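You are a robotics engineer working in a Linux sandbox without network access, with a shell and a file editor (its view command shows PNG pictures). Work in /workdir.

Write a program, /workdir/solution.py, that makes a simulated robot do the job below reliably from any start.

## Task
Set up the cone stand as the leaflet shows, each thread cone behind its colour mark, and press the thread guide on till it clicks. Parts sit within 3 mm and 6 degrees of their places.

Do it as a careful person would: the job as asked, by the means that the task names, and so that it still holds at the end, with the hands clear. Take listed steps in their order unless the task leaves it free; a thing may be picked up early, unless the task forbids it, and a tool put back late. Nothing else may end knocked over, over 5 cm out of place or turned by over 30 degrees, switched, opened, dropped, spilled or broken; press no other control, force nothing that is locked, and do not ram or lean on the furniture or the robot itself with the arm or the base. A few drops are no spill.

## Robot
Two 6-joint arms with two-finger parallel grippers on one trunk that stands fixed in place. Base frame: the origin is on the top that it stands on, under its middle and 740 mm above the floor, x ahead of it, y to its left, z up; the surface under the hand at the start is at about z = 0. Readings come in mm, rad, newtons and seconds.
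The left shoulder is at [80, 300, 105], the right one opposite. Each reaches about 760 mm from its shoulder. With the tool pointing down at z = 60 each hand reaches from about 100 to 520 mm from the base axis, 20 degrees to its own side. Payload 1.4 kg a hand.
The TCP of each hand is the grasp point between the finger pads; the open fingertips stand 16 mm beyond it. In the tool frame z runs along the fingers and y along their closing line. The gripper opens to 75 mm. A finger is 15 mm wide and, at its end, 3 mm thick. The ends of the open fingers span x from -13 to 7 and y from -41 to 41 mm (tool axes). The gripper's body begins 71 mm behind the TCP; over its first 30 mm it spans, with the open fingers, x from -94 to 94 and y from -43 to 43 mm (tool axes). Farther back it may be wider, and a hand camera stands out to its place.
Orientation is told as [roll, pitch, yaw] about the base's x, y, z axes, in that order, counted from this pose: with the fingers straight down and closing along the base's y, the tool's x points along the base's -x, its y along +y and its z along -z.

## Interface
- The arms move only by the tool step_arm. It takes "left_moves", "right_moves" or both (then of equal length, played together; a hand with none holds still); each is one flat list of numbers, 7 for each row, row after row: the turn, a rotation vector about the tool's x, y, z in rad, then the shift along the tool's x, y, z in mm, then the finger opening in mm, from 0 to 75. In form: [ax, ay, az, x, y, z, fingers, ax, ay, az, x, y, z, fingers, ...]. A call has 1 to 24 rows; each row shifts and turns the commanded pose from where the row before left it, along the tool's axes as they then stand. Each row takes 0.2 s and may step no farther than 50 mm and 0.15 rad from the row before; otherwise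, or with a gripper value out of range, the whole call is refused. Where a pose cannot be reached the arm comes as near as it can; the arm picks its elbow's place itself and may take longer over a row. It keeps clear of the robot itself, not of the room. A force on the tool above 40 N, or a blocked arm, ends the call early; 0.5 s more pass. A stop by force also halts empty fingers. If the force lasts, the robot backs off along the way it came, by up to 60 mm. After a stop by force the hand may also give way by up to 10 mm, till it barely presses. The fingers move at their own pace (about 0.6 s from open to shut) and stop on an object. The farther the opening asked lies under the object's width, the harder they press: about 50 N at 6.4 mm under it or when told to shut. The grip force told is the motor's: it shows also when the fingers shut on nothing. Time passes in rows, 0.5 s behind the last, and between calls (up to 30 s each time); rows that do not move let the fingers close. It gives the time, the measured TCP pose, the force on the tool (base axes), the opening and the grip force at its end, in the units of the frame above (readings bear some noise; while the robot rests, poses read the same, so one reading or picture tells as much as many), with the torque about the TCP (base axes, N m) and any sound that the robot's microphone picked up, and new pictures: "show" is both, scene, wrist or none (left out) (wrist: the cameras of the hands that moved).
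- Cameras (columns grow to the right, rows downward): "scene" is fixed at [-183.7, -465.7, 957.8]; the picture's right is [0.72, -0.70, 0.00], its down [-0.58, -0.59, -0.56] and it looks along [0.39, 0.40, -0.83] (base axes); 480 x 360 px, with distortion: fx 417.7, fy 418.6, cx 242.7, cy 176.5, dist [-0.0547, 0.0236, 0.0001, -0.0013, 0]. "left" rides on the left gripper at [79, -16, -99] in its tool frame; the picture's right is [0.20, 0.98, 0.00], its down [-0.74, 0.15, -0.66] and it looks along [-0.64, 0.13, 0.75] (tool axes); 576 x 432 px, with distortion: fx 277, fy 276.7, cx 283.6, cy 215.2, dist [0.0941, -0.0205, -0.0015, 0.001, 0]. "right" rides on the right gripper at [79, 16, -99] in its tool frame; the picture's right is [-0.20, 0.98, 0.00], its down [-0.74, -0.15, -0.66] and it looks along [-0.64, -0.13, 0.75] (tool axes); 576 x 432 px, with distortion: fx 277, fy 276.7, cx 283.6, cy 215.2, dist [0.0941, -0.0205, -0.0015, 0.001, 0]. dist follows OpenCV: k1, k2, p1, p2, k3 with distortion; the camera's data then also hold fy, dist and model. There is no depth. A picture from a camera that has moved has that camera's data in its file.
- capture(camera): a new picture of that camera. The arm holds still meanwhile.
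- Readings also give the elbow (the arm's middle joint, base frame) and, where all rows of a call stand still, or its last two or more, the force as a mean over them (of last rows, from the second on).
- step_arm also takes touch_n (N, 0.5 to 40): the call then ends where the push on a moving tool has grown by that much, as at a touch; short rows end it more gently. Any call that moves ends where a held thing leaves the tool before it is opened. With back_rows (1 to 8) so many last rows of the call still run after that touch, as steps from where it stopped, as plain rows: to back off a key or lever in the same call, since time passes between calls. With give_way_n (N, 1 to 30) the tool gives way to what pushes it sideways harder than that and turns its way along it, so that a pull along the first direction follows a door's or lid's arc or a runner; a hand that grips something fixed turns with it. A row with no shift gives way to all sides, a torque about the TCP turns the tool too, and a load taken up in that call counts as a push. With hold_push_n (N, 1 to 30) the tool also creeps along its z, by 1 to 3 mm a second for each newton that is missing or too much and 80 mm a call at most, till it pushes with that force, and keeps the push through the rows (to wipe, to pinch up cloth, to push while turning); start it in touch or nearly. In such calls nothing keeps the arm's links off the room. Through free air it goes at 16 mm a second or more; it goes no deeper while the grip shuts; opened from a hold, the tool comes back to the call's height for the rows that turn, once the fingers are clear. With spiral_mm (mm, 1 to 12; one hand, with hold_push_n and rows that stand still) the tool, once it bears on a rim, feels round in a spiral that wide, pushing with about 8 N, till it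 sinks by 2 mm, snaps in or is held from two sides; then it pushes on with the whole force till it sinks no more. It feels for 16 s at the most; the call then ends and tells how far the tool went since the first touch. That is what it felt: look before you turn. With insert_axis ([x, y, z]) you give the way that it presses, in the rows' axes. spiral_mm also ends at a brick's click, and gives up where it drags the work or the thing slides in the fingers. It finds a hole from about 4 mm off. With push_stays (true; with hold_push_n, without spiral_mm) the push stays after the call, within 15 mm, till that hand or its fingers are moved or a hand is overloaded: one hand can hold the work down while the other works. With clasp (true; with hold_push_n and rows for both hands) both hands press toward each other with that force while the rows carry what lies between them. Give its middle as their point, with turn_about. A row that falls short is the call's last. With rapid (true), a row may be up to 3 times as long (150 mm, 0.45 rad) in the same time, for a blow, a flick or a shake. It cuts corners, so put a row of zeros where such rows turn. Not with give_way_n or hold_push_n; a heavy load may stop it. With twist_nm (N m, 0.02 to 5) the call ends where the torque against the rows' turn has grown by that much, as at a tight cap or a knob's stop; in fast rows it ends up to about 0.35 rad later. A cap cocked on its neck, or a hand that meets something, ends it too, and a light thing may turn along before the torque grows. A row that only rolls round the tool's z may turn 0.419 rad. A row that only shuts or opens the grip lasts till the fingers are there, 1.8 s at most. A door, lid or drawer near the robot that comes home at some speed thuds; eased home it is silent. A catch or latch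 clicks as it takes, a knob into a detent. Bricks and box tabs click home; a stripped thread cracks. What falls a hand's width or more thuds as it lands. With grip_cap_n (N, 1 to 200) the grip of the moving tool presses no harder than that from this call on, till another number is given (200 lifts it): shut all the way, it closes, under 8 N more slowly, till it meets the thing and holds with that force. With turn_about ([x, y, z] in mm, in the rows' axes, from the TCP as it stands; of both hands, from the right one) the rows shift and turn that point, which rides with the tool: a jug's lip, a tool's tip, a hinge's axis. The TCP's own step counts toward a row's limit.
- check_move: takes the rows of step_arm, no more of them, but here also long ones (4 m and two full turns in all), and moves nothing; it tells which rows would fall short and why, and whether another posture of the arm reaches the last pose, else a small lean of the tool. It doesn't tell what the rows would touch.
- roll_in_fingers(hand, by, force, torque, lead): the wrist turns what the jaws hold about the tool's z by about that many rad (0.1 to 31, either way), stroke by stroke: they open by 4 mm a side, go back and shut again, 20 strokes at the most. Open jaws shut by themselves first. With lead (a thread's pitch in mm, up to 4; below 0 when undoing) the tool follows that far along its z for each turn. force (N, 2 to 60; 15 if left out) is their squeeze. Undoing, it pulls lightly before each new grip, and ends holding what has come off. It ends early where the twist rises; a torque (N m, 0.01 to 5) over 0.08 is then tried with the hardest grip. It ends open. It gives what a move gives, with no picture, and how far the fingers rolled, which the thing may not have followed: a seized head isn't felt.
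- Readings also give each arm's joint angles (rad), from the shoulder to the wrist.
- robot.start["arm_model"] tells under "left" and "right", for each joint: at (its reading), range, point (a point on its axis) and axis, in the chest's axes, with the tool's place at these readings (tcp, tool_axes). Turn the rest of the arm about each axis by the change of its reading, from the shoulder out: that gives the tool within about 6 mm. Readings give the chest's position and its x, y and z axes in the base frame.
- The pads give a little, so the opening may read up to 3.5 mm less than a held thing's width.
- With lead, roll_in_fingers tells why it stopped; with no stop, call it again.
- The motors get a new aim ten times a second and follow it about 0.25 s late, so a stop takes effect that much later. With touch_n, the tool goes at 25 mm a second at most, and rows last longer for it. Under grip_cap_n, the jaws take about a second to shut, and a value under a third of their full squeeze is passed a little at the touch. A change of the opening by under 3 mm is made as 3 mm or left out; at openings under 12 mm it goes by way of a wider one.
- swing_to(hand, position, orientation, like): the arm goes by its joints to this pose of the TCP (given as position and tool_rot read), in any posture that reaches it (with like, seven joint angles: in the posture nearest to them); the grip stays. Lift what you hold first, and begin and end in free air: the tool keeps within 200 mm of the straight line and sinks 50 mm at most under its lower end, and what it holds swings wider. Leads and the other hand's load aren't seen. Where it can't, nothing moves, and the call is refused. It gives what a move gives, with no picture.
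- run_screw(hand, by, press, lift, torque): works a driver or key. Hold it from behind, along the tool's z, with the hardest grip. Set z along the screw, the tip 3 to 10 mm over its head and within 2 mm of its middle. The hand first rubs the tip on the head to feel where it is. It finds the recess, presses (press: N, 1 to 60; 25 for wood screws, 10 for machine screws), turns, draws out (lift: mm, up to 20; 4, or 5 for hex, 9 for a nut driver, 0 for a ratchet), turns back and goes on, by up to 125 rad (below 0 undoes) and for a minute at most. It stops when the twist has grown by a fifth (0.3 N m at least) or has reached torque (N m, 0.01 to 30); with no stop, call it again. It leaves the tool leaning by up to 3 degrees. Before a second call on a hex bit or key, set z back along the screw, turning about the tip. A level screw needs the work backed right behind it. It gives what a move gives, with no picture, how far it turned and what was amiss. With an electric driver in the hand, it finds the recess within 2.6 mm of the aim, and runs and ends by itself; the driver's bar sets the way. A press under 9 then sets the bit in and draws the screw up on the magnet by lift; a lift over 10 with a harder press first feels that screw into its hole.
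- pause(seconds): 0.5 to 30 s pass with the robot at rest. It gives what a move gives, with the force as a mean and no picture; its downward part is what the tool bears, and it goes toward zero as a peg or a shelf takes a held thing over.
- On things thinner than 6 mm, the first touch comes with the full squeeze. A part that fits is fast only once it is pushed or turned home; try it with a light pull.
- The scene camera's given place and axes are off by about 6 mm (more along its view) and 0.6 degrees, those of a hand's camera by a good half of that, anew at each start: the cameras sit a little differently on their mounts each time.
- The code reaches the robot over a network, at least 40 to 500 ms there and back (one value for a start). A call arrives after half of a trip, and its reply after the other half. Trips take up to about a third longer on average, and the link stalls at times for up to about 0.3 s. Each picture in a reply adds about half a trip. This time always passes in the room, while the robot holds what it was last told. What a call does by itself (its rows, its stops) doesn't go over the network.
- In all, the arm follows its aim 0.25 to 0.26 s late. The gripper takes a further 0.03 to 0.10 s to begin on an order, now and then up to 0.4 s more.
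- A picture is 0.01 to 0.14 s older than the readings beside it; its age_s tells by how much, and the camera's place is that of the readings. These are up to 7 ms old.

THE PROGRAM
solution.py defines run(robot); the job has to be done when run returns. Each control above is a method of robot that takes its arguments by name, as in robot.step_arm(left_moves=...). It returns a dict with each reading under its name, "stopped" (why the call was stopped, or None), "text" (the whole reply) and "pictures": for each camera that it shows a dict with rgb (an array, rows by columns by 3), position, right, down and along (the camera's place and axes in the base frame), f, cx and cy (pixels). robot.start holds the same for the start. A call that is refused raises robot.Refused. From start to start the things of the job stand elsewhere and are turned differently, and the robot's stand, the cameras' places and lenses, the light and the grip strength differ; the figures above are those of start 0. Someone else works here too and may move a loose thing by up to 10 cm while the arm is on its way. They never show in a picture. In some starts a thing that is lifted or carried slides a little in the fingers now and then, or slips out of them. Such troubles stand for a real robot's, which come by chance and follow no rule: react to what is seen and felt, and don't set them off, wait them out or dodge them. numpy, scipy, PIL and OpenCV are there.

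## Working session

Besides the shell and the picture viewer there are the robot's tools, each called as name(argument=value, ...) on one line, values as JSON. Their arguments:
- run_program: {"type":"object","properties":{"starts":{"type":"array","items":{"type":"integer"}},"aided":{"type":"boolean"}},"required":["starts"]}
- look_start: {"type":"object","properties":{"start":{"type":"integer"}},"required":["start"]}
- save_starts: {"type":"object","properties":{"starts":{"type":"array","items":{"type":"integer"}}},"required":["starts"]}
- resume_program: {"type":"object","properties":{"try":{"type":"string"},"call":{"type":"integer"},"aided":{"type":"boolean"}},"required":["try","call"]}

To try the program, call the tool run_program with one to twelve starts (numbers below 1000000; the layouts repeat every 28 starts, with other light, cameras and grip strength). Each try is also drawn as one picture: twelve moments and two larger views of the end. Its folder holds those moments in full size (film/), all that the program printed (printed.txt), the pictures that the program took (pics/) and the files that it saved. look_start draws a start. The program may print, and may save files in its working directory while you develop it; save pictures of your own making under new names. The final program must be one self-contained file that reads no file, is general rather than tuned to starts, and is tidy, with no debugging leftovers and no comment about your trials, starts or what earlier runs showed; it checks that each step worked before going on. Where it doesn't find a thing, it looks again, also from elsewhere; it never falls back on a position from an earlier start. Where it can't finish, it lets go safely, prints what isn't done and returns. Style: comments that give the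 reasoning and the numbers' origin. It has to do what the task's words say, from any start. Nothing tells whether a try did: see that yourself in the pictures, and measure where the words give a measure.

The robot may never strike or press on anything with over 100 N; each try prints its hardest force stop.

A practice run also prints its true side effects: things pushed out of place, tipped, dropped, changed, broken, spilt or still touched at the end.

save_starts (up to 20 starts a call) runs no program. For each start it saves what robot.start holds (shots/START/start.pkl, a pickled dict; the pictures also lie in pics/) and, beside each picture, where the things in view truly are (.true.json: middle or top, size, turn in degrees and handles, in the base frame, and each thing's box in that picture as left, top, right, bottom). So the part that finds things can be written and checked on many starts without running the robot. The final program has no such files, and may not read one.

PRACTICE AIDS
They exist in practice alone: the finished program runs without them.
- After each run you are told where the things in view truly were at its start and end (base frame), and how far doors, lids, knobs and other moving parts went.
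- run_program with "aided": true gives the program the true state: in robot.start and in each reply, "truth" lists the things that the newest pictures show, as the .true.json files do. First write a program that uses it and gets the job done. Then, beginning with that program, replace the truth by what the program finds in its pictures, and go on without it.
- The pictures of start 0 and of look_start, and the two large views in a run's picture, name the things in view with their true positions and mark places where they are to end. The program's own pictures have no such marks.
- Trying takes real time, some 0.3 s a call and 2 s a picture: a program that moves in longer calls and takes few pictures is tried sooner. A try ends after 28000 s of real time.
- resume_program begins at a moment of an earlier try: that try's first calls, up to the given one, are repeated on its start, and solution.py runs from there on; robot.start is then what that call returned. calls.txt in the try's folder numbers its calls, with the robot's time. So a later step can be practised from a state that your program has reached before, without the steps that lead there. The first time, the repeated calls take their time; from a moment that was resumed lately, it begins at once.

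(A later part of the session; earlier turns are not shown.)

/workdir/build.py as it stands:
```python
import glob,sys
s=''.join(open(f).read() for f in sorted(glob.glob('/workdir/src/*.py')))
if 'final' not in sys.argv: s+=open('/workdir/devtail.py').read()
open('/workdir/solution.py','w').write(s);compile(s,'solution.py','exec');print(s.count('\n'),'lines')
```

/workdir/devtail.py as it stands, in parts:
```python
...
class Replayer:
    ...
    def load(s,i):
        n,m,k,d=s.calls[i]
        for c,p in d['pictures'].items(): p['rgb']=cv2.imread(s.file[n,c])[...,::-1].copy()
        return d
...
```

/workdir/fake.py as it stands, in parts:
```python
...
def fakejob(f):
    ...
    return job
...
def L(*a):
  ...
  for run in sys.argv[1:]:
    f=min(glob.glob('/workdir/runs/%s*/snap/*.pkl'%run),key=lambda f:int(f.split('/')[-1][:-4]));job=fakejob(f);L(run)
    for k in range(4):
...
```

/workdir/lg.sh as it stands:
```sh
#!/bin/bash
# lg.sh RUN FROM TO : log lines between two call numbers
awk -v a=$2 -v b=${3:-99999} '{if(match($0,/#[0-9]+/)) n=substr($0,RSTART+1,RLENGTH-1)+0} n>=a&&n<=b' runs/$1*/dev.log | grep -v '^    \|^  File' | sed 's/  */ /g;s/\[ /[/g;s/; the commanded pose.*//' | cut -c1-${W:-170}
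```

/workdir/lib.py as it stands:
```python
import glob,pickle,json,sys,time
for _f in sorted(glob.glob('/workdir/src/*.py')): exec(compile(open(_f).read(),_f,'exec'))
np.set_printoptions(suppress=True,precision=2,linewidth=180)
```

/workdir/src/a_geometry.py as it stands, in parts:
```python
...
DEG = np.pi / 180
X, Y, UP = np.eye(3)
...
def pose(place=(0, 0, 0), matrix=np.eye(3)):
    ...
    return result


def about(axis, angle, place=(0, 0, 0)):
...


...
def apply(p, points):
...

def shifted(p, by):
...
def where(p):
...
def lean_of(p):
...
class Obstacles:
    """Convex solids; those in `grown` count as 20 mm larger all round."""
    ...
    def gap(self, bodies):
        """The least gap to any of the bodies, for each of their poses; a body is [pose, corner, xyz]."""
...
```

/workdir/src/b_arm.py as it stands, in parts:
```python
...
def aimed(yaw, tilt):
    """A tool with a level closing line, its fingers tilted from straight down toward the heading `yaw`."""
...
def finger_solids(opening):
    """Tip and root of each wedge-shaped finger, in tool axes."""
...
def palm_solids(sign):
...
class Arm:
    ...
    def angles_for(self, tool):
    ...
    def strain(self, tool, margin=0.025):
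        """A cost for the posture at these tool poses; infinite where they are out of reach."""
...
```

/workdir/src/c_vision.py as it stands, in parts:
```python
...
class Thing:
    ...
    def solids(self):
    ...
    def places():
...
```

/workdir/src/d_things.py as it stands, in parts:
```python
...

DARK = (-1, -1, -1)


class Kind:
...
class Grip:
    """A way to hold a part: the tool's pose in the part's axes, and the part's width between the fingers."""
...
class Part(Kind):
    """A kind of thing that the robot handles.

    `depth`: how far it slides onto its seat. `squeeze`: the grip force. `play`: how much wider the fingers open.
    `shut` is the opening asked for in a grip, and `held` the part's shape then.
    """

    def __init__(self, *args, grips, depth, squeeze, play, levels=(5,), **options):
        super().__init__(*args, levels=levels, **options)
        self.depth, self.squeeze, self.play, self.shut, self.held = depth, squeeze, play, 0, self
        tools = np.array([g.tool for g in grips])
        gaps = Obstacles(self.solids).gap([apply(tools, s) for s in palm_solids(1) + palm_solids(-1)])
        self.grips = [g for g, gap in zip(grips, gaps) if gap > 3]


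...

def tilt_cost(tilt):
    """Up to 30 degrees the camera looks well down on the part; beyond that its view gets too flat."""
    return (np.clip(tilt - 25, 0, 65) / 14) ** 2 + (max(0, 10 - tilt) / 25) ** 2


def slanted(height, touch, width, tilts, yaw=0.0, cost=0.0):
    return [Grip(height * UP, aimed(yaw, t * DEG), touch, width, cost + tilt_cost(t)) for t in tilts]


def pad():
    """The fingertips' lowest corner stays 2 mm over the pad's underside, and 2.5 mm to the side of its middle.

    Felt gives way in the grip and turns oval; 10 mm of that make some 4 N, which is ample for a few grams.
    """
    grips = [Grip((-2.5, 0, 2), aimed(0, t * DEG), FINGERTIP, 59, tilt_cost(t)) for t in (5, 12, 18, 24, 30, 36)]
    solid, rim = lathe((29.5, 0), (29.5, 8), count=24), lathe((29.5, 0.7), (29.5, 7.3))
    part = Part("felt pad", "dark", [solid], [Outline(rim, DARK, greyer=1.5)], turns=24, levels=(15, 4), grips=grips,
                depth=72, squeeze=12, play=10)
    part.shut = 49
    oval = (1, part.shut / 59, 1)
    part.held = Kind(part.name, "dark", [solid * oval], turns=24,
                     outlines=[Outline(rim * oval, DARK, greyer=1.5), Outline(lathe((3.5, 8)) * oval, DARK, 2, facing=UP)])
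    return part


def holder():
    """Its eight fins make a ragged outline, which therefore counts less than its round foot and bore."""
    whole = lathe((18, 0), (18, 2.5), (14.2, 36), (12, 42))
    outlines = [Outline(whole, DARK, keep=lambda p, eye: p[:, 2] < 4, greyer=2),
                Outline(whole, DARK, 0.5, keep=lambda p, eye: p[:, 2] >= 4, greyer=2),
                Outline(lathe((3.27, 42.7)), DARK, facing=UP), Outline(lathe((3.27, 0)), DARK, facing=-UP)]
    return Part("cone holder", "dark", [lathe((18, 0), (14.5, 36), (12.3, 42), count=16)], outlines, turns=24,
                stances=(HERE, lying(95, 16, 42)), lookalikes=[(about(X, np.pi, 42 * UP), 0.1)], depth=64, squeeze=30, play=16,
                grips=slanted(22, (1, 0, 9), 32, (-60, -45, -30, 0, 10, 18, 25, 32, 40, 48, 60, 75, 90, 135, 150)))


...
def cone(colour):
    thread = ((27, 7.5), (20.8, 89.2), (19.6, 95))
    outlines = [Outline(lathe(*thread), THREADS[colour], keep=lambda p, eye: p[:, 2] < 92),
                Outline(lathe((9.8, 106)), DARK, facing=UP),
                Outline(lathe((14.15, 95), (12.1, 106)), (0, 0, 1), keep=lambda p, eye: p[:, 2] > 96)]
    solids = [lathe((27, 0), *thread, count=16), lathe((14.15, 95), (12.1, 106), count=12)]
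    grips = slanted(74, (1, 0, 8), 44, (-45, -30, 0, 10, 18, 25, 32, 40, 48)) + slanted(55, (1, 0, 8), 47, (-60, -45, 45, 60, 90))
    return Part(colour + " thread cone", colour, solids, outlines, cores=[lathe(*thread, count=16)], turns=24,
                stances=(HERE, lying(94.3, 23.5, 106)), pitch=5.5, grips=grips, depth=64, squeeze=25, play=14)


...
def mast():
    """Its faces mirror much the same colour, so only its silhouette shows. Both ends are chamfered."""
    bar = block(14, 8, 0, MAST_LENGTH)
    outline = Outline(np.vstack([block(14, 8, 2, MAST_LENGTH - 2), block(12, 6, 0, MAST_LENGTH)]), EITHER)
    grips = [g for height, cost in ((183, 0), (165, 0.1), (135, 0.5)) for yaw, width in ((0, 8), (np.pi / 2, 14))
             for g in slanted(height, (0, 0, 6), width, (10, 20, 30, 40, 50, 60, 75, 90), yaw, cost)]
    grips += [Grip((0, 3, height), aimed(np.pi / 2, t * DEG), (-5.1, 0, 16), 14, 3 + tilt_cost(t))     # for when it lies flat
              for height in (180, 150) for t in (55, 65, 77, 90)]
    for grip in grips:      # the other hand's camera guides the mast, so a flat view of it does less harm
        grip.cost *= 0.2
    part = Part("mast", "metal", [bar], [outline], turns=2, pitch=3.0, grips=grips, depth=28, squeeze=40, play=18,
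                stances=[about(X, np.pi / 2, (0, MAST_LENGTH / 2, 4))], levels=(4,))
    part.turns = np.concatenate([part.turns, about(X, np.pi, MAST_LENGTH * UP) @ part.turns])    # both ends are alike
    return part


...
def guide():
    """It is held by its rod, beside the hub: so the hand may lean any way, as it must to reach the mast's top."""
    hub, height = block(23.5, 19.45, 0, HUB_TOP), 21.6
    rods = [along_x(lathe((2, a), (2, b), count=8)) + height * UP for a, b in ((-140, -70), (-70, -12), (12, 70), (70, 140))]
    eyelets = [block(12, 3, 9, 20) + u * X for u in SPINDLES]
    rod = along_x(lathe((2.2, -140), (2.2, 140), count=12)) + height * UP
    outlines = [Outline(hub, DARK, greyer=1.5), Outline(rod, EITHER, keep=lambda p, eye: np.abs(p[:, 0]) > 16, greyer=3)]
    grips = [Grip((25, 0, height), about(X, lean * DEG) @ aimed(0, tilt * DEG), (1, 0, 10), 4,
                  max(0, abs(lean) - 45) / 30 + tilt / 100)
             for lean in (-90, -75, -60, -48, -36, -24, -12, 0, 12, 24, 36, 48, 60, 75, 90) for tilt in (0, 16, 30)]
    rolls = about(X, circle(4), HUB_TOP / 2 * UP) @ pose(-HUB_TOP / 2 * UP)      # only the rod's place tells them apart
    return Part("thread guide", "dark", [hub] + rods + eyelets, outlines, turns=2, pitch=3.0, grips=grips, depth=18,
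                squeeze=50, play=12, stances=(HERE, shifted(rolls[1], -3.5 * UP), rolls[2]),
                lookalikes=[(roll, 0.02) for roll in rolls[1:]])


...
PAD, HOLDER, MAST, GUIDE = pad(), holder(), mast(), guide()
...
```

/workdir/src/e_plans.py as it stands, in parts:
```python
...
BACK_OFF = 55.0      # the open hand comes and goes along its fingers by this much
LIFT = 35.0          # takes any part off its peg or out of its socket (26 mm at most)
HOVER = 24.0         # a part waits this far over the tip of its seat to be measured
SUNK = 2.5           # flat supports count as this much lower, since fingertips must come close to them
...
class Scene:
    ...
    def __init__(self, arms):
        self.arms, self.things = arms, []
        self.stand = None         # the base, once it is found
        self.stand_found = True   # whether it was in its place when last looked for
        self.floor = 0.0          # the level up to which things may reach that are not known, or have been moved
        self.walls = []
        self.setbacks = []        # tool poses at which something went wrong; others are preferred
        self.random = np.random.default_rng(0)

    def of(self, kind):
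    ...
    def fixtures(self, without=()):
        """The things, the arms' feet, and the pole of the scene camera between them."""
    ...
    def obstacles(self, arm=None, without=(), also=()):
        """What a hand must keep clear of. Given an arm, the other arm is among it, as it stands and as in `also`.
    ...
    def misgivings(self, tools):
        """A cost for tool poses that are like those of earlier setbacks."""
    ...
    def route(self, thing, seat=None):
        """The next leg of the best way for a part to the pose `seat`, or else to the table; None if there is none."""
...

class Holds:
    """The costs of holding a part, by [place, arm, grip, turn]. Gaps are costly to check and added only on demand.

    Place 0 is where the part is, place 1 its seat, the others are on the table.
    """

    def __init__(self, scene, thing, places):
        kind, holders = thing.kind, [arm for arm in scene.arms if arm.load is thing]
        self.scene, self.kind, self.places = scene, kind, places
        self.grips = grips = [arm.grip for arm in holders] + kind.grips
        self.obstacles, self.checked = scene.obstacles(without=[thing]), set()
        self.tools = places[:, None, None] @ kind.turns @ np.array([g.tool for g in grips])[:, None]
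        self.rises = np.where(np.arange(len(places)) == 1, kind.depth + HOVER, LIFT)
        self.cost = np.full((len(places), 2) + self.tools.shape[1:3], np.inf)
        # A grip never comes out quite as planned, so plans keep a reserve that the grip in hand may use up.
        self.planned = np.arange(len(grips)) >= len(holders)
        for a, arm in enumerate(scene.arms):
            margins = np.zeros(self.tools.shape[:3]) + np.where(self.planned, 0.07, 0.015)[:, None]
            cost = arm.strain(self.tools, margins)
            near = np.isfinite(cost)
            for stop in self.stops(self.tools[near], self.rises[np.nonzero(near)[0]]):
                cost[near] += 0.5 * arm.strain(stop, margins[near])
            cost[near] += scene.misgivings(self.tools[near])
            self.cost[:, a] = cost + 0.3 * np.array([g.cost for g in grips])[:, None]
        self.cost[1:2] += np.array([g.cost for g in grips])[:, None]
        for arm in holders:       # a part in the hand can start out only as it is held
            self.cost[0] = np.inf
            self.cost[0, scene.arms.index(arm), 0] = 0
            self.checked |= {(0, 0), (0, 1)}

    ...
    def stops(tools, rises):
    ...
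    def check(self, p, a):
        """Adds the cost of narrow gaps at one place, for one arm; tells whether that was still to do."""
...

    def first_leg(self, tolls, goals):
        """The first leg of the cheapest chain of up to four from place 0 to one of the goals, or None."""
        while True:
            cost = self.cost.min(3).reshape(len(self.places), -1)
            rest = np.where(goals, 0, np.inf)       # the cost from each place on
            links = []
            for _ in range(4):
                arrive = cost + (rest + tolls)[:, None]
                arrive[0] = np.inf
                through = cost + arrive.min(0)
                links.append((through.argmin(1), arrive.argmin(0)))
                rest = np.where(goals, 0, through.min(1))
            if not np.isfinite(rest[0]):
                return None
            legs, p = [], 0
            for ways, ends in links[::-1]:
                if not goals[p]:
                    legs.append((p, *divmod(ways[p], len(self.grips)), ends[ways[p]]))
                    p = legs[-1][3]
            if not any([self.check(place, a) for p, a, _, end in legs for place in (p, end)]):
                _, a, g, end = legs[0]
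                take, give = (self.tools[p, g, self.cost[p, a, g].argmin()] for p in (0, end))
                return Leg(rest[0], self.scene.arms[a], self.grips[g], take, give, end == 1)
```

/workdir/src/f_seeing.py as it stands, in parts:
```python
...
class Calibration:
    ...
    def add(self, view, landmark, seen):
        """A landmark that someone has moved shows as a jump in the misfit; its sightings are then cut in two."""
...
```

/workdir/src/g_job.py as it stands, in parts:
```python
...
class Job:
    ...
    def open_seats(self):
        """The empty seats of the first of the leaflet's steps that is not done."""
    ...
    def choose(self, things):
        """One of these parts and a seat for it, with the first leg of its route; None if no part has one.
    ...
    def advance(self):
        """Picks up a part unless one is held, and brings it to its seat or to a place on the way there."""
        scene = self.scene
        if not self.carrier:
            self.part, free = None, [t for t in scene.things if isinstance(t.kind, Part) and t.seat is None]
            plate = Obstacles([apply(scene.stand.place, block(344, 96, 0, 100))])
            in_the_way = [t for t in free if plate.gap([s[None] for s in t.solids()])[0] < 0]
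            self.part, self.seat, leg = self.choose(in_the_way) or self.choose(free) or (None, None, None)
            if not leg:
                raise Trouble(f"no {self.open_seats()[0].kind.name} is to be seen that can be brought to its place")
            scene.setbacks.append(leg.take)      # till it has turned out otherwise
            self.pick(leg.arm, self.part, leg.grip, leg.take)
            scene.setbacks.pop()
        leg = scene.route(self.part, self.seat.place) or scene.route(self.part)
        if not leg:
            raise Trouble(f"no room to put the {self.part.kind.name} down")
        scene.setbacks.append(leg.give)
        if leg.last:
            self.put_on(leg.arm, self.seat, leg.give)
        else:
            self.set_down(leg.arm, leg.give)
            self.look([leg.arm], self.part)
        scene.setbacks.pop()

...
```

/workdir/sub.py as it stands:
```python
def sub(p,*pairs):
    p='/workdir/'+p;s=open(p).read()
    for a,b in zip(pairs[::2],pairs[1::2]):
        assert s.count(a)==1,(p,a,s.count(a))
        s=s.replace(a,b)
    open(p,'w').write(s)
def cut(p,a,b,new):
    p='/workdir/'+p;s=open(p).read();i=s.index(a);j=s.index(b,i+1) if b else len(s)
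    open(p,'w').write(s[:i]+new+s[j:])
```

```bash
cd /workdir; cat > mc.py <<'E'
import sys
ARGS=sys.argv[1:];sys.argv=['x']
exec(open('fake.py').read())
def snaps(d): return sorted(glob.glob(d+'/snap/*.pkl'),key=lambda f:int(f.split('/')[-1][:-4]))
def stage(d,name):
    out=[]
    for f in snaps(d):
        s=pickle.load(open(f,'rb'))
        if any(a['load'] is not None for a in s['arms']): continue
        n=sum(x[2] is not None for x in s['things']);k={'pad':(0,4),'holder':(4,8),'cone':(8,12),'mast':(12,13),'guide':(13,14)}[name]
        if k[0]<=n<k[1]: out.append(f)
    return out
def scatter(rs,name,stance,dirs,wide=90):
  while 1:
    fs=stage(dirs[rs.integers(len(dirs))],name)
    if not fs: continue
    f=fs[rs.integers(len(fs))];job=fakejob(f);sc=job.scene;seats=job.open_seats()
    pairs=[(t,s) for s in seats for t in sc.of(s.kind) if t.seat is None]
    if not pairs: continue
    t,seat=pairs[rs.integers(len(pairs))];u=rs.uniform()
    for k in range(30):
        p=(where(t.place)*u+where(seat.place)*(1-u)+rs.normal(size=3)*wide)*(1,1,0)
        st=t.kind.stances[stance] if stance<len(t.kind.stances) else about(X,np.pi,42*UP)
        place=shifted(about(UP,rs.uniform(0,6.3))@st,p)
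        if -30<p[0]<650 and Obstacles(sc.fixtures([t])+sc.walls).gap([apply(place,s)[None] for s in t.kind.solids])[0]>0:
            t.place=place;return f,job,t,seat
DIRS=sorted(glob.glob('/workdir/runs/024_*'))
if ARGS and ARGS[0]=='route':
    name,stance,n=ARGS[1],int(ARGS[2]),int(ARGS[3]);rs=np.random.default_rng(1);bad=[];costs=[];t0=time.time()
    for k in range(n):
        f,job,t,seat=scatter(rs,name,stance,DIRS);leg=job.scene.route(t,seat.place)
        if leg: costs.append(leg.cost)
        else:
            h=Holds(job.scene,t,np.array([t.place,seat.place]));r=np.isfinite(h.cost[0]).sum();h.check(0,0);h.check(0,1)
            near=min(((Obstacles(x.solids()).gap([s[None] for s in t.solids()])[0],x.kind.name) for x in job.scene.things if x is not t))
            bad.append('%s %s ax%.0f reach %d clear %d near %.0f %s'%(f.split('start')[1].replace('/snap','')[:-4],apply(t.place,t.kind.middle)[:2].round(),np.arctan2(*t.place[1::-1,2 if stance or name=='mast' else 0])/DEG,r,np.isfinite(h.cost[0]).sum(),*near))
    L(name,stance,'no route',len(bad),'of',n,'costs',np.percentile(costs,(25,50,75,95)).round(),'%.1fs each'%((time.time()-t0)/n))
    for b in bad[:int(ARGS[4]) if ARGS[4:] else 12]: L('   ',b)
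E
(python3 mc.py route cone 1 50 > g1.txt; python3 mc.py route cone 0 50 >> g1.txt; python3 mc.py route pad 0 50 >> g1.txt) & (python3 mc.py route holder 1 50 > g2.txt; python3 mc.py route holder 0 50 >> g2.txt); wait; cat g1.txt g2.txt
```

```text
Still running in the background as job /tmp/bash_jobs.1000/2bf0becc554d (pid 6880).
```

```bash
cd /workdir; cat g1.txt g2.txt; ps aux | grep mc.py | head
```

```text
cone 1 no route 10 of 50 costs [ 7. 16. 23. 24.] 6.9s each
    15/435 [ 139. -235.] ax-61 reach 47 clear 0 near 30 base
    9/517 [286. -81.] ax132 reach 67 clear 0 near 5 base
    7/389 [ 161. -375.] ax44 reach 90 clear 0 near 3 base
    0/449 [  65. -424.] ax127 reach 146 clear 0 near 45 base
    9/586 [ 174. -382.] ax159 reach 90 clear 0 near 20 cone tray
    4/397 [ 116. -479.] ax98 reach 91 clear 0 near 45 base
    9/482 [ 100. -412.] ax-74 reach 6 clear 0 near 45 base
    0/449 [  95. -401.] ax61 reach 159 clear 0 near 4 cone tray
    5/515 [ 354. -220.] ax91 reach 54 clear 0 near 11 base
    6/528 [ 145. -216.] ax-39 reach 39 clear 0 near -1 base
cone 0 no route 1 of 50 costs [0. 0. 0. 2.] 0.2s each
    9/586 [  91. -385.] ax-98 reach 9 clear 0 near 45 base
pad 0 no route 3 of 50 costs [2. 2. 2. 3.] 0.3s each
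    5/239 [138. 275.] ax-165 reach 36 clear 0 near 45 base
    0/134 [ 69. -23.] ax125 reach 167 clear 0 near 29 base
    4/128 [136. 259.] ax-96 reach 48 clear 0 near 45 base
agent     6917  0.0  0.0   4320  2644 ?        S    15:22   0:00 grep mc.py
```

```bash
cd /workdir; kill -- -$(cat /tmp/bash_jobs.1000/2bf0becc554d/pid); cat > e.py <<'E'
from sub import *
cut('src/d_things.py','def tilt_cost','def pad()','''def slanted(height, touch, width, tilts, yaw=0.0, cost=0.0):
    return [Grip(height * UP, aimed(yaw, t * DEG), touch, width, cost) for t in tilts]


''')
sub('src/d_things.py',
'FINGERTIP, 59, tilt_cost(t))','FINGERTIP, 59)',
'''    `shut` is the opening asked for in a grip, and `held` the part's shape then.
''','''    `shut` is the opening asked for in a grip, and `held` the part's shape then. `steep`: how much a flat hand harms.
''',
'def __init__(self, *args, grips, depth, squeeze, play, levels=(5,), **options):','def __init__(self, *args, grips, depth, squeeze, play, steep=1.0, levels=(5,), **options):',
'self.depth, self.squeeze, self.play, self.shut, self.held = depth, squeeze, play, 0, self','self.depth, self.squeeze, self.play, self.steep, self.shut, self.held = depth, squeeze, play, steep, 0, self',
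'(-60, -45, -30, 0, 10, 18, 25, 32, 40, 48, 60, 75, 90, 135, 150)','(0, 10, 18, 25, 32, 40, 48, *SIDE_TILTS, 135, 150)',
'slanted(74, (1, 0, 8), 44, (-45, -30, 0, 10, 18, 25, 32, 40, 48)) + slanted(55, (1, 0, 8), 47, (-60, -45, 45, 60, 90))',
'slanted(74, (1, 0, 8), 44, (-45, -30, 0, 10, 18, 25, 32, 40, 48)) + slanted(55, (1, 0, 8), 47, (45, *SIDE_TILTS), cost=0.5)',
'DARK = (-1, -1, -1)\n','DARK = (-1, -1, -1)\nSIDE_TILTS = (-120, -105, -90, -75, -60, -45, -30, 60, 75, 90, 105, 120)      # of grips for a part that has fallen over\n',
'(-5.1, 0, 16), 14, 3 + tilt_cost(t))','(-5.1, 0, 16), 14, 0.6)',
'''    for grip in grips:      # the other hand's camera guides the mast, so a flat view of it does less harm
        grip.cost *= 0.2
''','',
'((183, 0), (165, 0.1), (135, 0.5))','((183, 0), (165, 0.02), (135, 0.1))',
'depth=28, squeeze=40, play=18,','depth=28, squeeze=40, play=18, steep=0.2,',
'squeeze=50, play=12, stances','squeeze=50, play=12, steep=0, stances')
sub('src/e_plans.py',
'''class Holds:''','''def flatness(tools):
    """A cost for the tool's tilt. Past some 30 degrees the camera's view gets flat, and a push downward makes the
    soft wrist swerve forward, which wedges a part on its spindle."""
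    tilt = np.arctan2(-tools[..., 2, 0], -tools[..., 2, 2]) / DEG
    return (np.clip(tilt - 25, 0, 65) / 14) ** 2 + (np.maximum(0, 10 - tilt) / 25) ** 2


class Holds:''',
'''        for a, arm in enumerate(scene.arms):
            margins = np.zeros(self.tools.shape[:3]) + np.where(self.planned, 0.07, 0.015)[:, None]
            cost = arm.strain(self.tools, margins)
            near = np.isfinite(cost)
            for stop in self.stops(self.tools[near], self.rises[np.nonzero(near)[0]]):
                cost[near] += 0.5 * arm.strain(stop, margins[near])
            cost[near] += scene.misgivings(self.tools[near])
            self.cost[:, a] = cost + 0.3 * np.array([g.cost for g in grips])[:, None]
        self.cost[1:2] += np.array([g.cost for g in grips])[:, None]
''','''        lowest = np.stack([(self.tools[:, g, :, 2, :3] @ np.vstack(finger_solids(grip.width) + scene.arms[0].palm).T).min(-1)
                           for g, grip in enumerate(grips)], 1) + self.tools[..., 2, 3]
        for a, arm in enumerate(scene.arms):
            p, g, t = np.nonzero(lowest > -10)
            near = np.isfinite(arm.strain(self.tools[p, g, t], 0))
            p, g, t = p[near], g[near], t[near]
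            tools, margins = self.tools[p, g, t], np.where(self.planned[g], 0.07, 0.015)
            cost = arm.strain(tools, margins) + sum(arm.strain(stop, margins) / 2 for stop in self.stops(tools, self.rises[p]))
            awkward = np.array([grip.cost for grip in grips])[g] + kind.steep * flatness(tools)
            self.cost[p, a, g, t] = cost + scene.misgivings(tools) + np.where(p == 1, 1.3, 0.3) * awkward
''')
E
python3 e.py; python3 build.py; (timeout 280 python3 mc.py route cone 1 30 > g1.txt) & (timeout 280 python3 mc.py route holder 1 30 > g2.txt); wait; cat g1.txt g2.txt
```

```text
2051 lines
cone 1 no route 0 of 30 costs [ 7.  9. 10. 11.] 5.2s each
```

```bash
cd /workdir; cat > t.py <<'E'
import sys;sys.argv=['x']
exec(open('mc.py').read())
import cProfile,pstats
rs=np.random.default_rng(1);fl=Holds.first_leg
def f2(self,*a):
    t0=time.time();r=fl(self,*a);L('  places',len(self.places),'checked',len(self.checked),r and round(r.cost,1),'%.1fs'%(time.time()-t0));return r
Holds.first_leg=f2
pr=cProfile.Profile();pr.enable()
for k in range(4):
    f,job,t,seat=scatter(rs,'holder',1,DIRS);L(where(t.place).round());job.scene.route(t,seat.place)
pr.disable();pstats.Stats(pr).sort_stats('cumtime').print_stats(12)
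E
timeout 500 python3 t.py | cut -c1-140 | grep -v '^$'
```

```text
[180.   8.  18.]
  places 2 checked 2 None 0.2s
  places 82 checked 3 None 0.1s
  places 944 checked 1221 13.6 37.5s
[323. -11.  18.]
  places 2 checked 2 None 0.1s
  places 77 checked 4 None 0.1s
  places 871 checked 888 14.4 25.2s
[349.  46.  18.]
  places 2 checked 4 12.0 0.1s
  places 81 checked 6 12.0 0.2s
[466. 373.  18.]
  places 2 checked 2 None 0.1s
  places 92 checked 2 None 0.1s
  places 1058 checked 1238 13.5 37.5s
         27973038 function calls (27972996 primitive calls) in 104.760 seconds
   Ordered by: cumulative time
   List reduced from 360 to 12 due to restriction <12>
   ncalls  tottime  percall  cumtime  percall filename:lineno(function)
        4    0.004    0.001  104.633   26.158 /workdir/src/e_plans.py:147(route)
       11    0.000    0.000  101.127    9.193 /workdir/t.py:5(f2)
       11    1.246    0.113  101.125    9.193 /workdir/src/e_plans.py:243(first_leg)
    11384    1.808    0.000   91.256    0.008 /workdir/src/e_plans.py:226(check)
    23812   26.105    0.001   67.859    0.003 /workdir/src/a_geometry.py:155(gap)
  1184921   31.273    0.000   31.273    0.000 {method 'reduce' of 'numpy.ufunc' objects}
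   786336    0.567    0.000   21.417    0.000 {method 'max' of 'numpy.ndarray' objects}
    23784    0.654    0.000   13.707    0.001 /workdir/src/b_arm.py:184(bodies)
   303597    0.239    0.000   10.853    0.000 {method 'min' of 'numpy.ndarray' objects}
    23872    0.306    0.000    7.786    0.000 /workdir/src/b_arm.py:162(angles_for)
```

```bash
cd /workdir; cat > e.py <<'E'
from sub import *
cut('src/e_plans.py','class Holds:','    def first_leg','''class Holds:
    """The costs of holding a part, by [place, arm, grip, turn]. Gaps to things are costly to check and added on demand.

    Place 0 is where the part is, place 1 its seat, the others are on the table.
    """

    def __init__(self, scene, thing, places):
        kind, holders = thing.kind, [arm for arm in scene.arms if arm.load is thing]
        self.scene, self.kind, self.places = scene, kind, places
        self.grips = grips = [arm.grip for arm in holders] + kind.grips
        self.obstacles, self.checked = Obstacles(scene.fixtures([thing]) + scene.walls), set()
        self.tools = places[:, None, None] @ kind.turns @ np.array([g.tool for g in grips])[:, None]
        self.rises = np.where(np.arange(len(places)) == 1, kind.depth + HOVER, LIFT)
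        self.cost = np.full((len(places), 2) + self.tools.shape[1:3], np.inf)
        # A grip never comes out quite as planned, so plans keep a reserve that the grip in hand may use up.
        self.reserve = np.where(np.arange(len(grips)) < len(holders), 0, scene.caution)
        hand = np.vstack(finger_solids(kind.grips[0].width) + palm_solids(1) + palm_solids(-1))
        lowest = np.stack([(tools[..., 2, :3] @ hand.T).min(-1) for tools in self.tools.swapaxes(0, 1)], 1)
        table = self.narrowness(lowest + self.tools[..., 2, 3] + SUNK, self.reserve[:, None])
        for a, arm in enumerate(scene.arms):
            p, g, t = np.nonzero(np.isfinite(table))
            p, g, t = np.array([p, g, t])[:, np.isfinite(arm.strain(self.tools[p, g, t], 0))]
            tools, margins = self.tools[p, g, t], 0.015 + 0.055 * self.reserve[g]
            cost = arm.strain(tools, margins) + sum(arm.strain(stop, margins) / 2 for stop in self.stops(tools, self.rises[p]))
            awkward = np.array([grip.cost for grip in grips])[g] + kind.steep * flatness(tools)
            self.cost[p, a, g, t] = cost + table[p, g, t] + scene.misgivings(tools) + np.where(p == 1, 1.3, 0.3) * awkward
        for arm in holders:       # a part in the hand can start out only as it is held
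            self.cost[0] = np.inf
            self.cost[0, scene.arms.index(arm), 0] = 0
            self.checked |= {(0, 0), (0, 1)}

    @staticmethod
    def stops(tools, rises):
        return tools @ pose(-BACK_OFF * UP), shifted(tools, np.multiply.outer(rises, UP))

    @staticmethod
    def narrowness(gap, reserve):
        """The cost of a gap. Shapes are drawn a few mm too large, and the last steps to a part are made by touch."""
        return np.where(gap > 7 * reserve - 6, 2 * np.maximum(0, 1 - gap / 12) ** 2, np.inf)

    def check(self, p, a):
        """Adds the cost of narrow gaps at one place, for one arm; tells whether that was still to do."""
        if (p, a) in self.checked:
            return False
        self.checked.add((p, a))
        arm, cost = self.scene.arms[a], self.cost[p, a]
        for g, grip in enumerate(self.grips):
            near = np.isfinite(cost[g])
            if near.any():
                tools = self.tools[p, g, near]
                backed, raised = self.stops(tools, self.rises[p])
                swept = arm.angles_for(np.concatenate([tools, tools @ pose(-BACK_OFF / 2 * UP), backed, raised]))
                bodies = arm.bodies(swept, grip.width + self.kind.play, loaded=False)
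                cost[g, near] += self.narrowness(self.obstacles.gap(bodies).reshape(4, -1).min(0), self.reserve[g])
        return True

''')
sub('src/e_plans.py','''        self.random = np''','''        self.caution = 1.0        # the share of the usual reserves that plans keep
        self.random = np''')
E
python3 e.py; python3 build.py; timeout 500 python3 t.py | cut -c1-140 | grep -v '^$' | head -16
```

```text
2056 lines
[180.   8.  18.]
  places 2 checked 2 None 0.1s
  places 82 checked 2 None 0.1s
  places 944 checked 39 13.8 1.1s
[323. -11.  18.]
  places 2 checked 0 None 0.0s
  places 77 checked 0 None 0.0s
  places 871 checked 62 14.7 1.8s
[349.  46.  18.]
  places 2 checked 2 12.2 0.1s
  places 81 checked 2 12.2 0.1s
[466. 373.  18.]
  places 2 checked 2 None 0.1s
  places 92 checked 2 None 0.1s
  places 1058 checked 18 13.6 0.7s
         1237758 function calls (1237716 primitive calls) in 7.238 seconds
```

```bash
cd /workdir; (for a in "cone 1" "cone 0" "pad 0" "mast 0"; do timeout 250 python3 mc.py route $a 60 6; done > g1.txt) & (for a in "holder 1" "holder 0" "holder 2" "guide 0" "guide 1"; do timeout 200 python3 mc.py route $a 50 6; done > g2.txt); wait; cat g1.txt g2.txt
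```

```text
cone 1 no route 0 of 60 costs [ 7.  9. 10. 12.] 1.8s each
cone 0 no route 1 of 60 costs [0. 0. 0. 3.] 0.2s each
    9/586 [  91. -385.] ax-98 reach 2 clear 0 near 45 base
pad 0 no route 5 of 60 costs [2. 2. 2. 3.] 0.2s each
    5/239 [138. 275.] ax-165 reach 36 clear 0 near 45 base
    0/134 [ 69. -23.] ax125 reach 167 clear 0 near 29 base
    4/128 [136. 259.] ax-96 reach 48 clear 0 near 45 base
    0/174 [ 66. -22.] ax-12 reach 166 clear 0 near 33 base
    15/107 [139. 278.] ax-109 reach 36 clear 0 near 45 base
mast 0 no route 27 of 60 costs [ 7. 10. 10. 12.] 0.7s each
    22/592 [472.  -5.] ax53 reach 0 clear 0 near 7 thread guide
    9/618 [362.   7.] ax24 reach 9 clear 1 near 5 pad tray
    0/518 [ 272. -117.] ax113 reach 13 clear 8 near 1 base
    9/618 [ -28. -199.] ax-5 reach 14 clear 6 near 45 base
    11/491 [ 171. -116.] ax89 reach 9 clear 0 near 5 base
    0/518 [ 88. 123.] ax-172 reach 26 clear 5 near 14 pad tray
holder 1 no route 3 of 50 costs [13. 14. 14. 15.] 2.6s each
    0/269 [312.  98.] ax114 reach 34 clear 0 near 1 thread guide
    12/538 [ 383. -110.] ax-100 reach 26 clear 0 near 7 thread guide
    9/239 [  95. -118.] ax171 reach 57 clear 17 near 24 base
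holder 0 no route 0 of 50 costs [0. 0. 0. 1.] 0.2s each
guide 0 no route 1 of 50 costs [1. 2. 4. 5.] 1.1s each
    6/666 [587. 110.] ax160 reach 4 clear 0 near 11 leaflet
guide 1 no route 3 of 50 costs [3. 5. 7. 8.] 1.2s each
    15/542 [ 496. -375.] ax43 reach 3 clear 0 near 5 guide rest
    15/542 [ 629. -380.] ax84 reach 0 clear 0 near 10 leaflet
    0/555 [ -29. -110.] ax73 reach 38 clear 0 near 19 baseTraceback (most recent call last):
  File "/workdir/mc.py", line 37, in <module>
    L(name,stance,'no route',len(bad),'of',n,'costs',np.percentile(costs,(25,50,75,95)).round(),'%.1fs each'%((time.time()-t0)/n))
                                                     ~~~~~~~~~~~~~^^^^^^^^^^^^^^^^^^^^^
    return _quantile_unchecked(
        a, q, axis, out, overwrite_input, method, keepdims, weights)
    return _ureduce(a,
                    func=_quantile_ureduce_func,
    ...<5 lines>...
                    overwrite_input=overwrite_input,
                    method=method)
    r = func(a, **kwargs)
    result = _quantile(arr,
                       quantiles=q,
    ...<2 lines>...
                       out=out,
                       weights=wgt)
    slices_having_nans = np.isnan(arr[-1, ...])
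                                  ~~~^^^^^^^^^
IndexError: index -1 is out of bounds for axis 0 with size 0
```

```bash
cd /workdir; cat >> mc.py <<'E'
def chains():
    src=open('/workdir/src/e_plans.py').read();i=src.index('class Holds');exec(src[i:].replace('_, a, g, end = legs[0]','_, a, g, end = legs[0];CH[:]=[self,legs]'),globals())
CH=[]
def ftilt(t): return np.arctan2(-t[2,0],-t[2,2])/DEG
def chain():
    h,legs=CH;out=[]
    for p,a,g,e in legs:
        ts=[h.tools[x,g,h.cost[x,a,g].argmin()] for x in (p,e)]
        out.append('%s g%.0f@%.0f [t%.0f r%.0f %.1f]->[t%.0f r%.0f %.1f] %s l%.0f'%('LR'[a],ftilt(h.grips[g].tool),apply(h.grips[g].tool,(1,0,9))[2],ftilt(ts[0]),np.arcsin(ts[0][2,1])/DEG,h.cost[p,a,g].min(),ftilt(ts[1]),np.arcsin(ts[1][2,1])/DEG,h.cost[e,a,g].min(),apply(h.places[e],h.kind.middle)[:2].round(),lean_of(h.places[e])/DEG))
    return ' | '.join(out)
if ARGS and ARGS[0]=='chain':
    chains();name,stance,n=ARGS[1],int(ARGS[2]),int(ARGS[3]);rs=np.random.default_rng(1)
    for k in range(n):
        f,job,t,seat=scatter(rs,name,stance,DIRS);leg=job.scene.route(t,seat.place)
        L(apply(t.place,t.kind.middle)[:2].round(),'ax%.0f'%(np.arctan2(*t.place[1::-1,2])/DEG),leg and chain())
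E
python3 mc.py chain holder 1 5; python3 mc.py chain cone 1 5;  python3 mc.py chain mast 0 8
```

```text
[190. -10.] ax-61 R g-90@22 [t5 r0 0.1]->[t5 r0 0.1] [ 110. -180.] l95 | R g60@22 [t-35 r0 1.2]->[t60 r-0 9.3] [ 288. -116.] l0
[313.   7.] ax119 R g105@22 [t10 r0 0.2]->[t10 r0 0.2] [ 320. -240.] l95 | R g60@22 [t-35 r0 1.3]->[t60 r-0 9.8] [188. -71.] l0
[328.  48.] ax175 R g60@22 [t-35 r-15 3.1]->[t60 r0 9.1] [301. -39.] l0
[470. 353.] ax-80 L g-90@22 [t5 r0 0.3]->[t5 r0 0.1] [110. 180.] l95 | L g60@22 [t-35 r0 1.2]->[t60 r-0 8.9] [313. -22.] l0
[ 129. -199.] ax-57 R g-90@22 [t5 r0 0.1]->[t5 r0 0.1] [ 110. -180.] l95 | R g60@22 [t-35 r0 1.2]->[t60 r0 9.4] [ 232. -148.] l0
[ 139. -235.] ax-61 L g120@56 [t26 r-15 0.2]->[t26 r0 0.2] [110.  62.] l94 | R g-45@73 [t49 r0 1.2]->[t-45 r0 1.8] [ 110. -120.] l0 | R g18@73 [t18 r0 0.0]->[t18 r-0 0.0] [ 255. -298.] l0
[ 121. -378.] ax58 R g-105@55 [t-11 r-15 0.6]->[t-11 r0 0.4] [  95. -422.] l94 | R g60@54 [t-34 r0 1.3]->[t60 r0 2.0] [110. 180.] l0 | R g18@73 [t18 r0 0.0]->[t18 r0 0.0] [ 207. -179.] l0
[286. -81.] ax132 R g105@55 [t11 r0 0.4]->[t11 r0 0.2] [ 320. -121.] l94 | L g-45@73 [t49 r0 1.3]->[t-45 r0 1.8] [110. 120.] l0 | R g18@73 [t18 r0 0.0]->[t18 r0 0.0] [ 207. -179.] l0
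[ 166. -206.] ax113 L g-45@73 [t49 r0 1.2]->[t-45 r0 1.8] [110.  60.] l0 | R g18@73 [t18 r0 0.0]->[t18 r0 0.0] [ 269. -222.] l0
[  84. -431.] ax-157 R g60@54 [t-34 r0 1.2]->[t60 r0 2.0] [110. 180.] l0 | R g18@73 [t18 r0 0.0]->[t18 r-0 0.0] [ 207. -179.] l0
[410. -60.] ax-67 R g90@144 [t-0 r-0 1.4]->[t-0 r-0 1.2] [110. -90.] l90 | R g55@149 [t-35 r-0 1.7]->[t55 r-0 2.4] [ 278. -169.] l0
[472.  -5.] ax53 None
[194.   3.] ax-104 L g55@179 [t-35 r-0 3.0]->[t55 r-0 2.4] [280. -91.] l0
[362.   7.] ax24 None
[469.  51.] ax90 L g90@174 [t-0 r-0 3.2]->[t-0 r-0 1.2] [110. 180.] l90 | R g65@177 [t-25 r-0 1.7]->[t65 r-0 3.3] [ 276. -157.] l0
[ 272. -117.] ax113 None
[ 134. -282.] ax-75 R g55@149 [t-35 r-0 2.6]->[t55 r0 2.5] [ 243. -163.] l0
[549. 109.] ax91 L g65@177 [t-25 r-0 1.7]->[t-25 r-0 1.5] [110.  90.] l90 | R g65@147 [t-25 r-0 1.8]->[t65 r-0 3.4] [ 279. -193.] l0
```

```bash
cd /workdir; cat > e.py <<'E'
from sub import *
sub('src/d_things.py',
'''    return Part("cone holder", "dark"''','''    # The last ones keep the camera and palm just off the table both where it lies and where it stands, either end up.
    grips = slanted(22, (1, 0, 9), 32, (0, 10, 18, 25, 32, 40, 48, *SIDE_TILTS))
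    grips += slanted(30, (1, 0, 10), 31, (55,), cost=0.5) + slanted(20, (1, 0, 9), 32, (-135,))
    return Part("cone holder", "dark"''',
''', depth=64, squeeze=30, play=16,
                grips=slanted(22, (1, 0, 9), 32, (0, 10, 18, 25, 32, 40, 48, *SIDE_TILTS, 135, 150)))''',''',
                grips=grips, depth=64, squeeze=30, play=16)''')
cut('src/d_things.py','    grips += [Grip((0, 3, height)','    part = Part("mast"','''    # Where it lies flat, the fingertips' lowest corner comes within 1 mm of the table.
    grips += [Grip((0, 3, height), aimed(np.pi / 2, t * DEG), (7 if t > 90 else -5.1, 0, 16), 14, 0.6)
              for height in (182, 160, 130, 98) for t in (53, 60, 68, 78, 90, 105, 120, 132)]
''')
E
python3 e.py; python3 build.py;  (for a in "mast 0"; do timeout 450 python3 mc.py route $a 60 26; done > g1.txt) & (python3 mc.py chain holder 1 4 > g2.txt; for a in "holder 1" "holder 2"; do timeout 250 python3 mc.py route $a 30 6; done >> g2.txt); wait; cat g1.txt g2.txt
```

```text
2060 lines
mast 0 no route 9 of 60 costs [ 5.  5.  9. 11.] 1.0s each
    0/518 [ 272. -117.] ax113 reach 59 clear 15 near 1 base
    11/491 [ 171. -116.] ax89 reach 39 clear 0 near 5 base
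    0/518 [ 88. 123.] ax-172 reach 95 clear 12 near 14 pad tray
    10/483 [467.  42.] ax-95 reach 30 clear 0 near 5 pad tray
    0/518 [269. 101.] ax156 reach 45 clear 6 near 9 base
    0/518 [ 321. -144.] ax-75 reach 56 clear 29 near 5 guide rest
    4/527 [59. 28.] ax-104 reach 31 clear 0 near 45 base
    0/518 [  76. -132.] ax-102 reach 31 clear 7 near 23 base
    7/491 [542. 130.] ax-97 reach 0 clear 0 near 45 base
[190. -10.] ax-61 R g-90@22 [t5 r0 0.1]->[t5 r0 0.1] [ 110. -180.] l95 | R g55@31 [t-40 r0 2.1]->[t55 r0 2.5] [140.   0.] l0 | R g10@22 [t10 r0 0.0]->[t10 r-0 0.0] [ 288. -116.] l0
[313.   7.] ax119 L g-90@22 [t5 r0 0.0]->[t5 r0 0.1] [110. 180.] l95 | L g55@31 [t-40 r0 2.1]->[t55 r0 2.5] [ 320. -150.] l0 | R g10@22 [t10 r0 0.0]->[t10 r-0 0.0] [188. -71.] l0
[328.  48.] ax175 R g60@22 [t-35 r-15 3.1]->[t60 r0 9.1] [301. -39.] l0
[470. 353.] ax-80 L g-90@22 [t5 r0 0.3]->[t5 r0 0.1] [110. 180.] l95 | L g55@31 [t-40 r0 2.1]->[t55 r0 2.5] [ 170. -150.] l0 | L g25@22 [t25 r0 0.0]->[t25 r-0 0.0] [313. -22.] l0
holder 1 no route 1 of 30 costs [11. 11. 11. 12.] 2.4s each
    0/269 [312.  98.] ax114 reach 31 clear 0 near 1 thread guide
holder 2 no route 2 of 30 costs [13. 14. 17. 17.] 5.5s each
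    0/269 [312.  98.] ax24 reach 22 clear 0 near 2 thread guide
    12/596 [484.  24.] ax-71 reach 19 clear 0 near 1 leaflet
```

```bash
cd /workdir; cat > t.py <<'E'
import sys;sys.argv=['x']
exec(open('mc.py').read())
for d in DIRS:
  for f in stage(d,'mast')[:1]:
    job=fakejob(f);sc=job.scene;t=sc.of(MAST)[0];seat=job.open_seats()[0];out=[]
    for sc.caution in (1,.3):
        h=Holds(sc,t,np.array([t.place,seat.place]));m=np.array([g.cost==.6 for g in h.grips]);r=np.isfinite(h.cost[1][:,m]).sum();h.check(1,0);h.check(1,1)
        out+=['reach',r,['%s%.0f@%.0f'%('LR'[a],ftilt(about(UP,-np.pi/2)@g.tool),apply(g.tool,(0,0,16))[2]) for a in (0,1) for k,g in enumerate(h.grips) if m[k] and np.isfinite(h.cost[1,a,k]).any()][:7]]
    L(f[-20:],where(seat.place).round(),*out)
E
python3 t.py | tr -d "',"
```

```text
_start0/snap/518.pkl [176. -72.  12.] reach 6 [] reach 9 []
start10/snap/483.pkl [ 297. -155.   12.] reach 31 [L68@177 L60@156 L68@155 L53@126 L60@126 L68@125 L132@135] reach 39 [L68@177 L60@156 L68@155 L53@126 L60@126 L68@125 L132@135]
start11/snap/491.pkl [ 243. -169.   12.] reach 11 [R53@156 R53@126 R60@126 R120@136 R132@135 R53@94 R60@94] reach 14 [R53@178 R53@156 R60@156 R53@126 R60@126 R105@137 R120@136]
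start15/snap/505.pkl [ 278. -169.   12.] reach 31 [L60@156 L53@126 L60@126 L53@94 L60@94 R53@178 R53@156] reach 35 [L68@177 L60@156 L68@155 L53@126 L60@126 L68@125 L132@135]
start22/snap/592.pkl [ 302. -178.   12.] reach 18 [R53@178 R60@178 R68@177 R78@177 R90@177 R53@156 R60@156] reach 18 [R53@178 R60@178 R68@177 R78@177 R90@177 R53@156 R60@156]
_start4/snap/527.pkl [ 275. -157.   12.] reach 24 [L60@94 R53@178 R60@178 R68@177 R78@177 R53@156 R60@156] reach 28 [L53@94 L60@94 R53@178 R60@178 R68@177 R78@177 R53@156]
_start5/snap/556.pkl [279. -91.  12.] reach 39 [L53@178 L60@178 L68@177 L53@156 L60@156 L68@155 L53@126] reach 40 [L53@178 L60@178 L68@177 L53@156 L60@156 L68@155 L53@126]
_start6/snap/562.pkl [ 243. -163.   12.] reach 14 [R53@156 R53@126 R60@126 R120@136 R132@135 R53@94 R60@94] reach 19 [R53@156 R120@166 R53@126 R60@126 R120@136 R132@135 R53@94]
_start7/snap/491.pkl [ 278. -193.   12.] reach 26 [L60@94 R53@178 R60@178 R68@177 R53@156 R60@156 R68@155] reach 35 [L68@155 L68@125 L132@135 L60@94 L68@93 R53@178 R60@178]
_start9/snap/618.pkl [ 197. -124.   12.] reach 6 [R53@94] reach 8 [R120@136 R53@94 R60@94 R120@104]
```

```bash
cd /workdir; cat > e.py <<'E'
from sub import *
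sub('src/g_job.py',
'''            self.part, self.seat, leg = self.choose(in_the_way) or self.choose(free) or (None, None, None)
            if not leg:
                raise''','''            for scene.caution in (1.0, 0.3):
                self.part, self.seat, leg = self.choose(in_the_way) or self.choose(free) or (None, None, None)
                if leg:
                    break
            else:
                raise''')
E
python3 e.py; python3 build.py; W=170 ./lg.sh 024_start5 155 190 | grep -v 'watcher\|appr'; W=170 ./lg.sh 024_start4 435 460 | grep -v 'watcher\|appr';  W=170 ./lg.sh 024_start6 364 400 | grep -v 'watcher\|appr'; W=170 ./lg.sh 024_start0 300 335 | grep -v 'watcher\|appr'
```

```text
2063 lines
 see #160 v2 base d[2.2 1. 0.3] 0.3deg s0.92 n409 | pad d[-0.1 0.1 0.1] 0.0deg s0.90 n67 rel [-52.2 -0.2 97.9] [-0. -0.1] 
 sink #168 9.8 of 17.0 F [1.5, -0.5, 2.0]
 see #170 v2 base d[-1. 0.2 -0.6] 0.2deg s0.93 n447 | pad d[-2.1 4.2 4. ] 40.2deg s1.00 n49 rel [-53.9 1.6 81.8] [32.4 16.6] SLIPFIT
 NOT ENTERED
 see #173 v2 base d[-0.6 -0.7 0.5] 0.1deg s0.90 n426 | pad d[-0.4 0.2 0.2] 1.6deg s0.93 n51 rel [-57.7 -1. 96.9] [32.6 18.5] 
!! #173 Setback: the felt pad is far off its line
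 see #178 v1 pad d[0. 0.3 0.2] 0.1deg s1.00 n40 at [284.4 -32.2 108.2] 
 sink #186 16.5 of 17.3 F [-0.2, 1.3, 1.3]
 set down #188 [139. 54. 32.]
 see #189 v1 pad d[1.6 0.4 0.5] 10.4deg s0.26 n14 at [140.8 64. 12.7] FAIL
!! #189 Setback: the felt pad is not where it was
 see #436 v1 cone d[-1.5 0.3 0.9] 0.3deg s1.00 n102 at [405.7 -508. 8.9] 
 grip #441 44.5 22.2
 see #443 v1 cone d[0.3 0.8 0.5] 0.3deg s0.68 n76 at [403.9 -506.7 37.9] 
 see #449 v2 base d[-0.9 1.9 0.1] 0.3deg s0.96 n435 | cone d[22. -4.1 -24.3] 17.4deg s0.91 n159 rel [65.6 28.3 83.1] [-3.2 -17.3] SLIPFIT
!! #449 Setback: the red thread cone is far off its line
 see #452 v1 cone d[0.3 0.2 0.2] 0.3deg s0.85 n93 at [304.6 -220.6 83.1] 
 sink #459 9.5 of 18.1 F [0.2, 0.2, 6.9]
== #364 858s cone holder [422. 294. 0.] -> [-132. 0. 20.] left cost 0.0 tilt 12 0.1s
 see #371 v1 holder d[0.2 -0.1 0.3] 0.4deg s0.06 n3 at [422.6 294.3 0.4] FAIL
!! #371 Setback: the cone holder is not where it was
 GONE cone holder [422. 294. 0.] cone holder [421. 294.3 42.1] y-0.0 l178.1 s0.00 n0
stock #388 5 views 1s missing []
== #388 924s cone holder [469. 342. 1.] -> [-132. 0. 20.] left cost 0.1 tilt 12 0.1s
 see #394 v1 holder d[-0.7 0.5 -1.3] 1.1deg s0.92 n51 at [468.2 342.6 -0.1] 
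 grip #399 32.2 14.5
== #301 719s cone holder [352. 286. 4.] -> [-132. 0. 20.] left cost 0.0 tilt 5 0.1s
 see #308 v1 holder d[5.1 -0.1 2.4] 2.2deg s0.14 n7 at [357.2 285.8 6.2] FAIL
!! #308 Setback: the cone holder is not where it was
 GONE cone holder [352. 286. 4.] cone holder [375.3 287.7 45.9] y-0.1 l156.6 s0.11 n9
stock #325 5 views 1s missing []
== #325 787s cone holder [442. 268. 3.] -> [-132. 0. 20.] left cost 1.9 tilt 1 0.1s
 see #331 v1 holder d[0.7 -0.4 -0.6] 0.3deg s0.90 n46 at [442.7 267.5 2.4] 
```

```bash
cd /workdir; (timeout 550 python3 fake.py 024_start0 024_start9 024_start4 > g1.txt 2>&1) & (timeout 550 python3 fake.py 024_start11 024_start6 024_start22 > g2.txt 2>&1); wait; cat g1.txt g2.txt | grep -v 'set down' | cut -c1-130 | grep -v 'felt pad.*cost [01]\.\|cone.*cost 0\.'
```

```text
024_start0
== #25 47s felt pad [158. 348.  12.] -> [54.  0. 12.] left cost 2.5 tilt 12  0.4s
  way right none 4.2s
  watcher False 5.3s
  way right none 3.7s
  way right none 3.2s
  way right none 3.4s
  watcher False 11.5s
  watcher False 0.8s
== #109 198s cone holder [265. 203.   6.] -> [54.  0. 20.] left cost 2.3 tilt 41  0.2s
  way left none 3.9s
  way left none 3.5s
== #273 511s mast [309. 194.   9.] -> [ 0.  0. 12.] right cost 1.3 tilt 50  0.1s
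== #298 562s thread guide [277. -15.   8.] -> [  0.   0. 190.] left cost 0.8 tilt 32  0.1s
  watcher False 0.6s
Done.
024_start9
  watcher False 1.0s
  way right none 2.7s
  way right none 3.5s
  way right none 6.2s
  watcher False 13.6s
== #112 201s cone holder [367.  67.   5.] -> [54.  0. 20.] left cost 2.0 tilt 41  0.2s
  way right none 3.3s
  way right none 4.2s
  way right none 5.0s
  watcher False 13.7s
== #153 272s cone holder [430. 290.  18.] -> [-132.    0.   20.] left cost 8.1 tilt 41 RELAY [ 318. -143.   37.] 0.9s
== #285 520s mast [414.  95.   9.] -> [ 0.  0. 12.] left cost 0.9 tilt 40  0.1s
  way right none 1.8s
  way right none 2.0s
== #310 562s thread guide [ 416. -116.   10.] -> [  0.   0. 190.] right cost 0.7 tilt 38  0.1s
Done.
024_start4
== #121 242s cone holder [371.  82.   5.] -> [54.  0. 20.] right cost 2.5 tilt 41  0.2s
== #286 561s mast [413.  96.   9.] -> [ 0.  0. 12.] left cost 0.9 tilt 40  0.1s
  way right none 1.8s
  way right none 1.9s
== #312 605s thread guide [394. -96.   8.] -> [  0.   0. 190.] right cost 3.6 tilt 15 RELAY [168. -64.  31.] 2.1s
== #333 643s thread guide [170. -90.   0.] -> [  0.   0. 190.] right cost 0.5 tilt 29  0.1s
Done.
024_start11
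== #150 299s cone holder [344. 160.   7.] -> [-54.   0.  20.] left cost 2.1 tilt 40  0.2s
== #291 567s mast [361. 110.   8.] -> [ 0.  0. 12.] left cost 0.8 tilt 40  0.1s
  way right none 4.1s
== #314 605s thread guide [ 329. -139.   -7.] -> [  0.   0. 190.] right cost 4.7 tilt 6 RELAY [ 434. -356.   30.] 1.2s
== #335 641s thread guide [ 440. -330.    0.] -> [  0.   0. 190.] right cost 0.7 tilt 39  0.1s
Done.
024_start6
== #2 1s felt pad [194. 263.  13.] -> [132.   0.  12.] right cost 2.1 tilt 36  0.1s
  way right none 3.0s
== #289 581s mast [367. 138.   8.] -> [ 0.  0. 12.] left cost 0.7 tilt 40  0.1s
  way right none 3.5s
  way right none 5.0s
== #312 619s thread guide [ 343. -191.   -7.] -> [  0.   0. 190.] right cost 1.7 tilt 16  0.1s
Done.
024_start22
== #121 235s cone holder [400. 238.   7.] -> [54.  0. 20.] left cost 2.2 tilt 41  0.1s
== #143 276s cone holder [422. 108.   6.] -> [-54.   0.  20.] left cost 2.3 tilt 40  0.2s
== #284 546s mast [410.  58.   7.] -> [ 0.  0. 12.] right cost 0.7 tilt 40  0.2s
== #310 600s thread guide [ 446. -165.    7.] -> [  0.   0. 190.] right cost 0.7 tilt 28  0.1s
Done.
```

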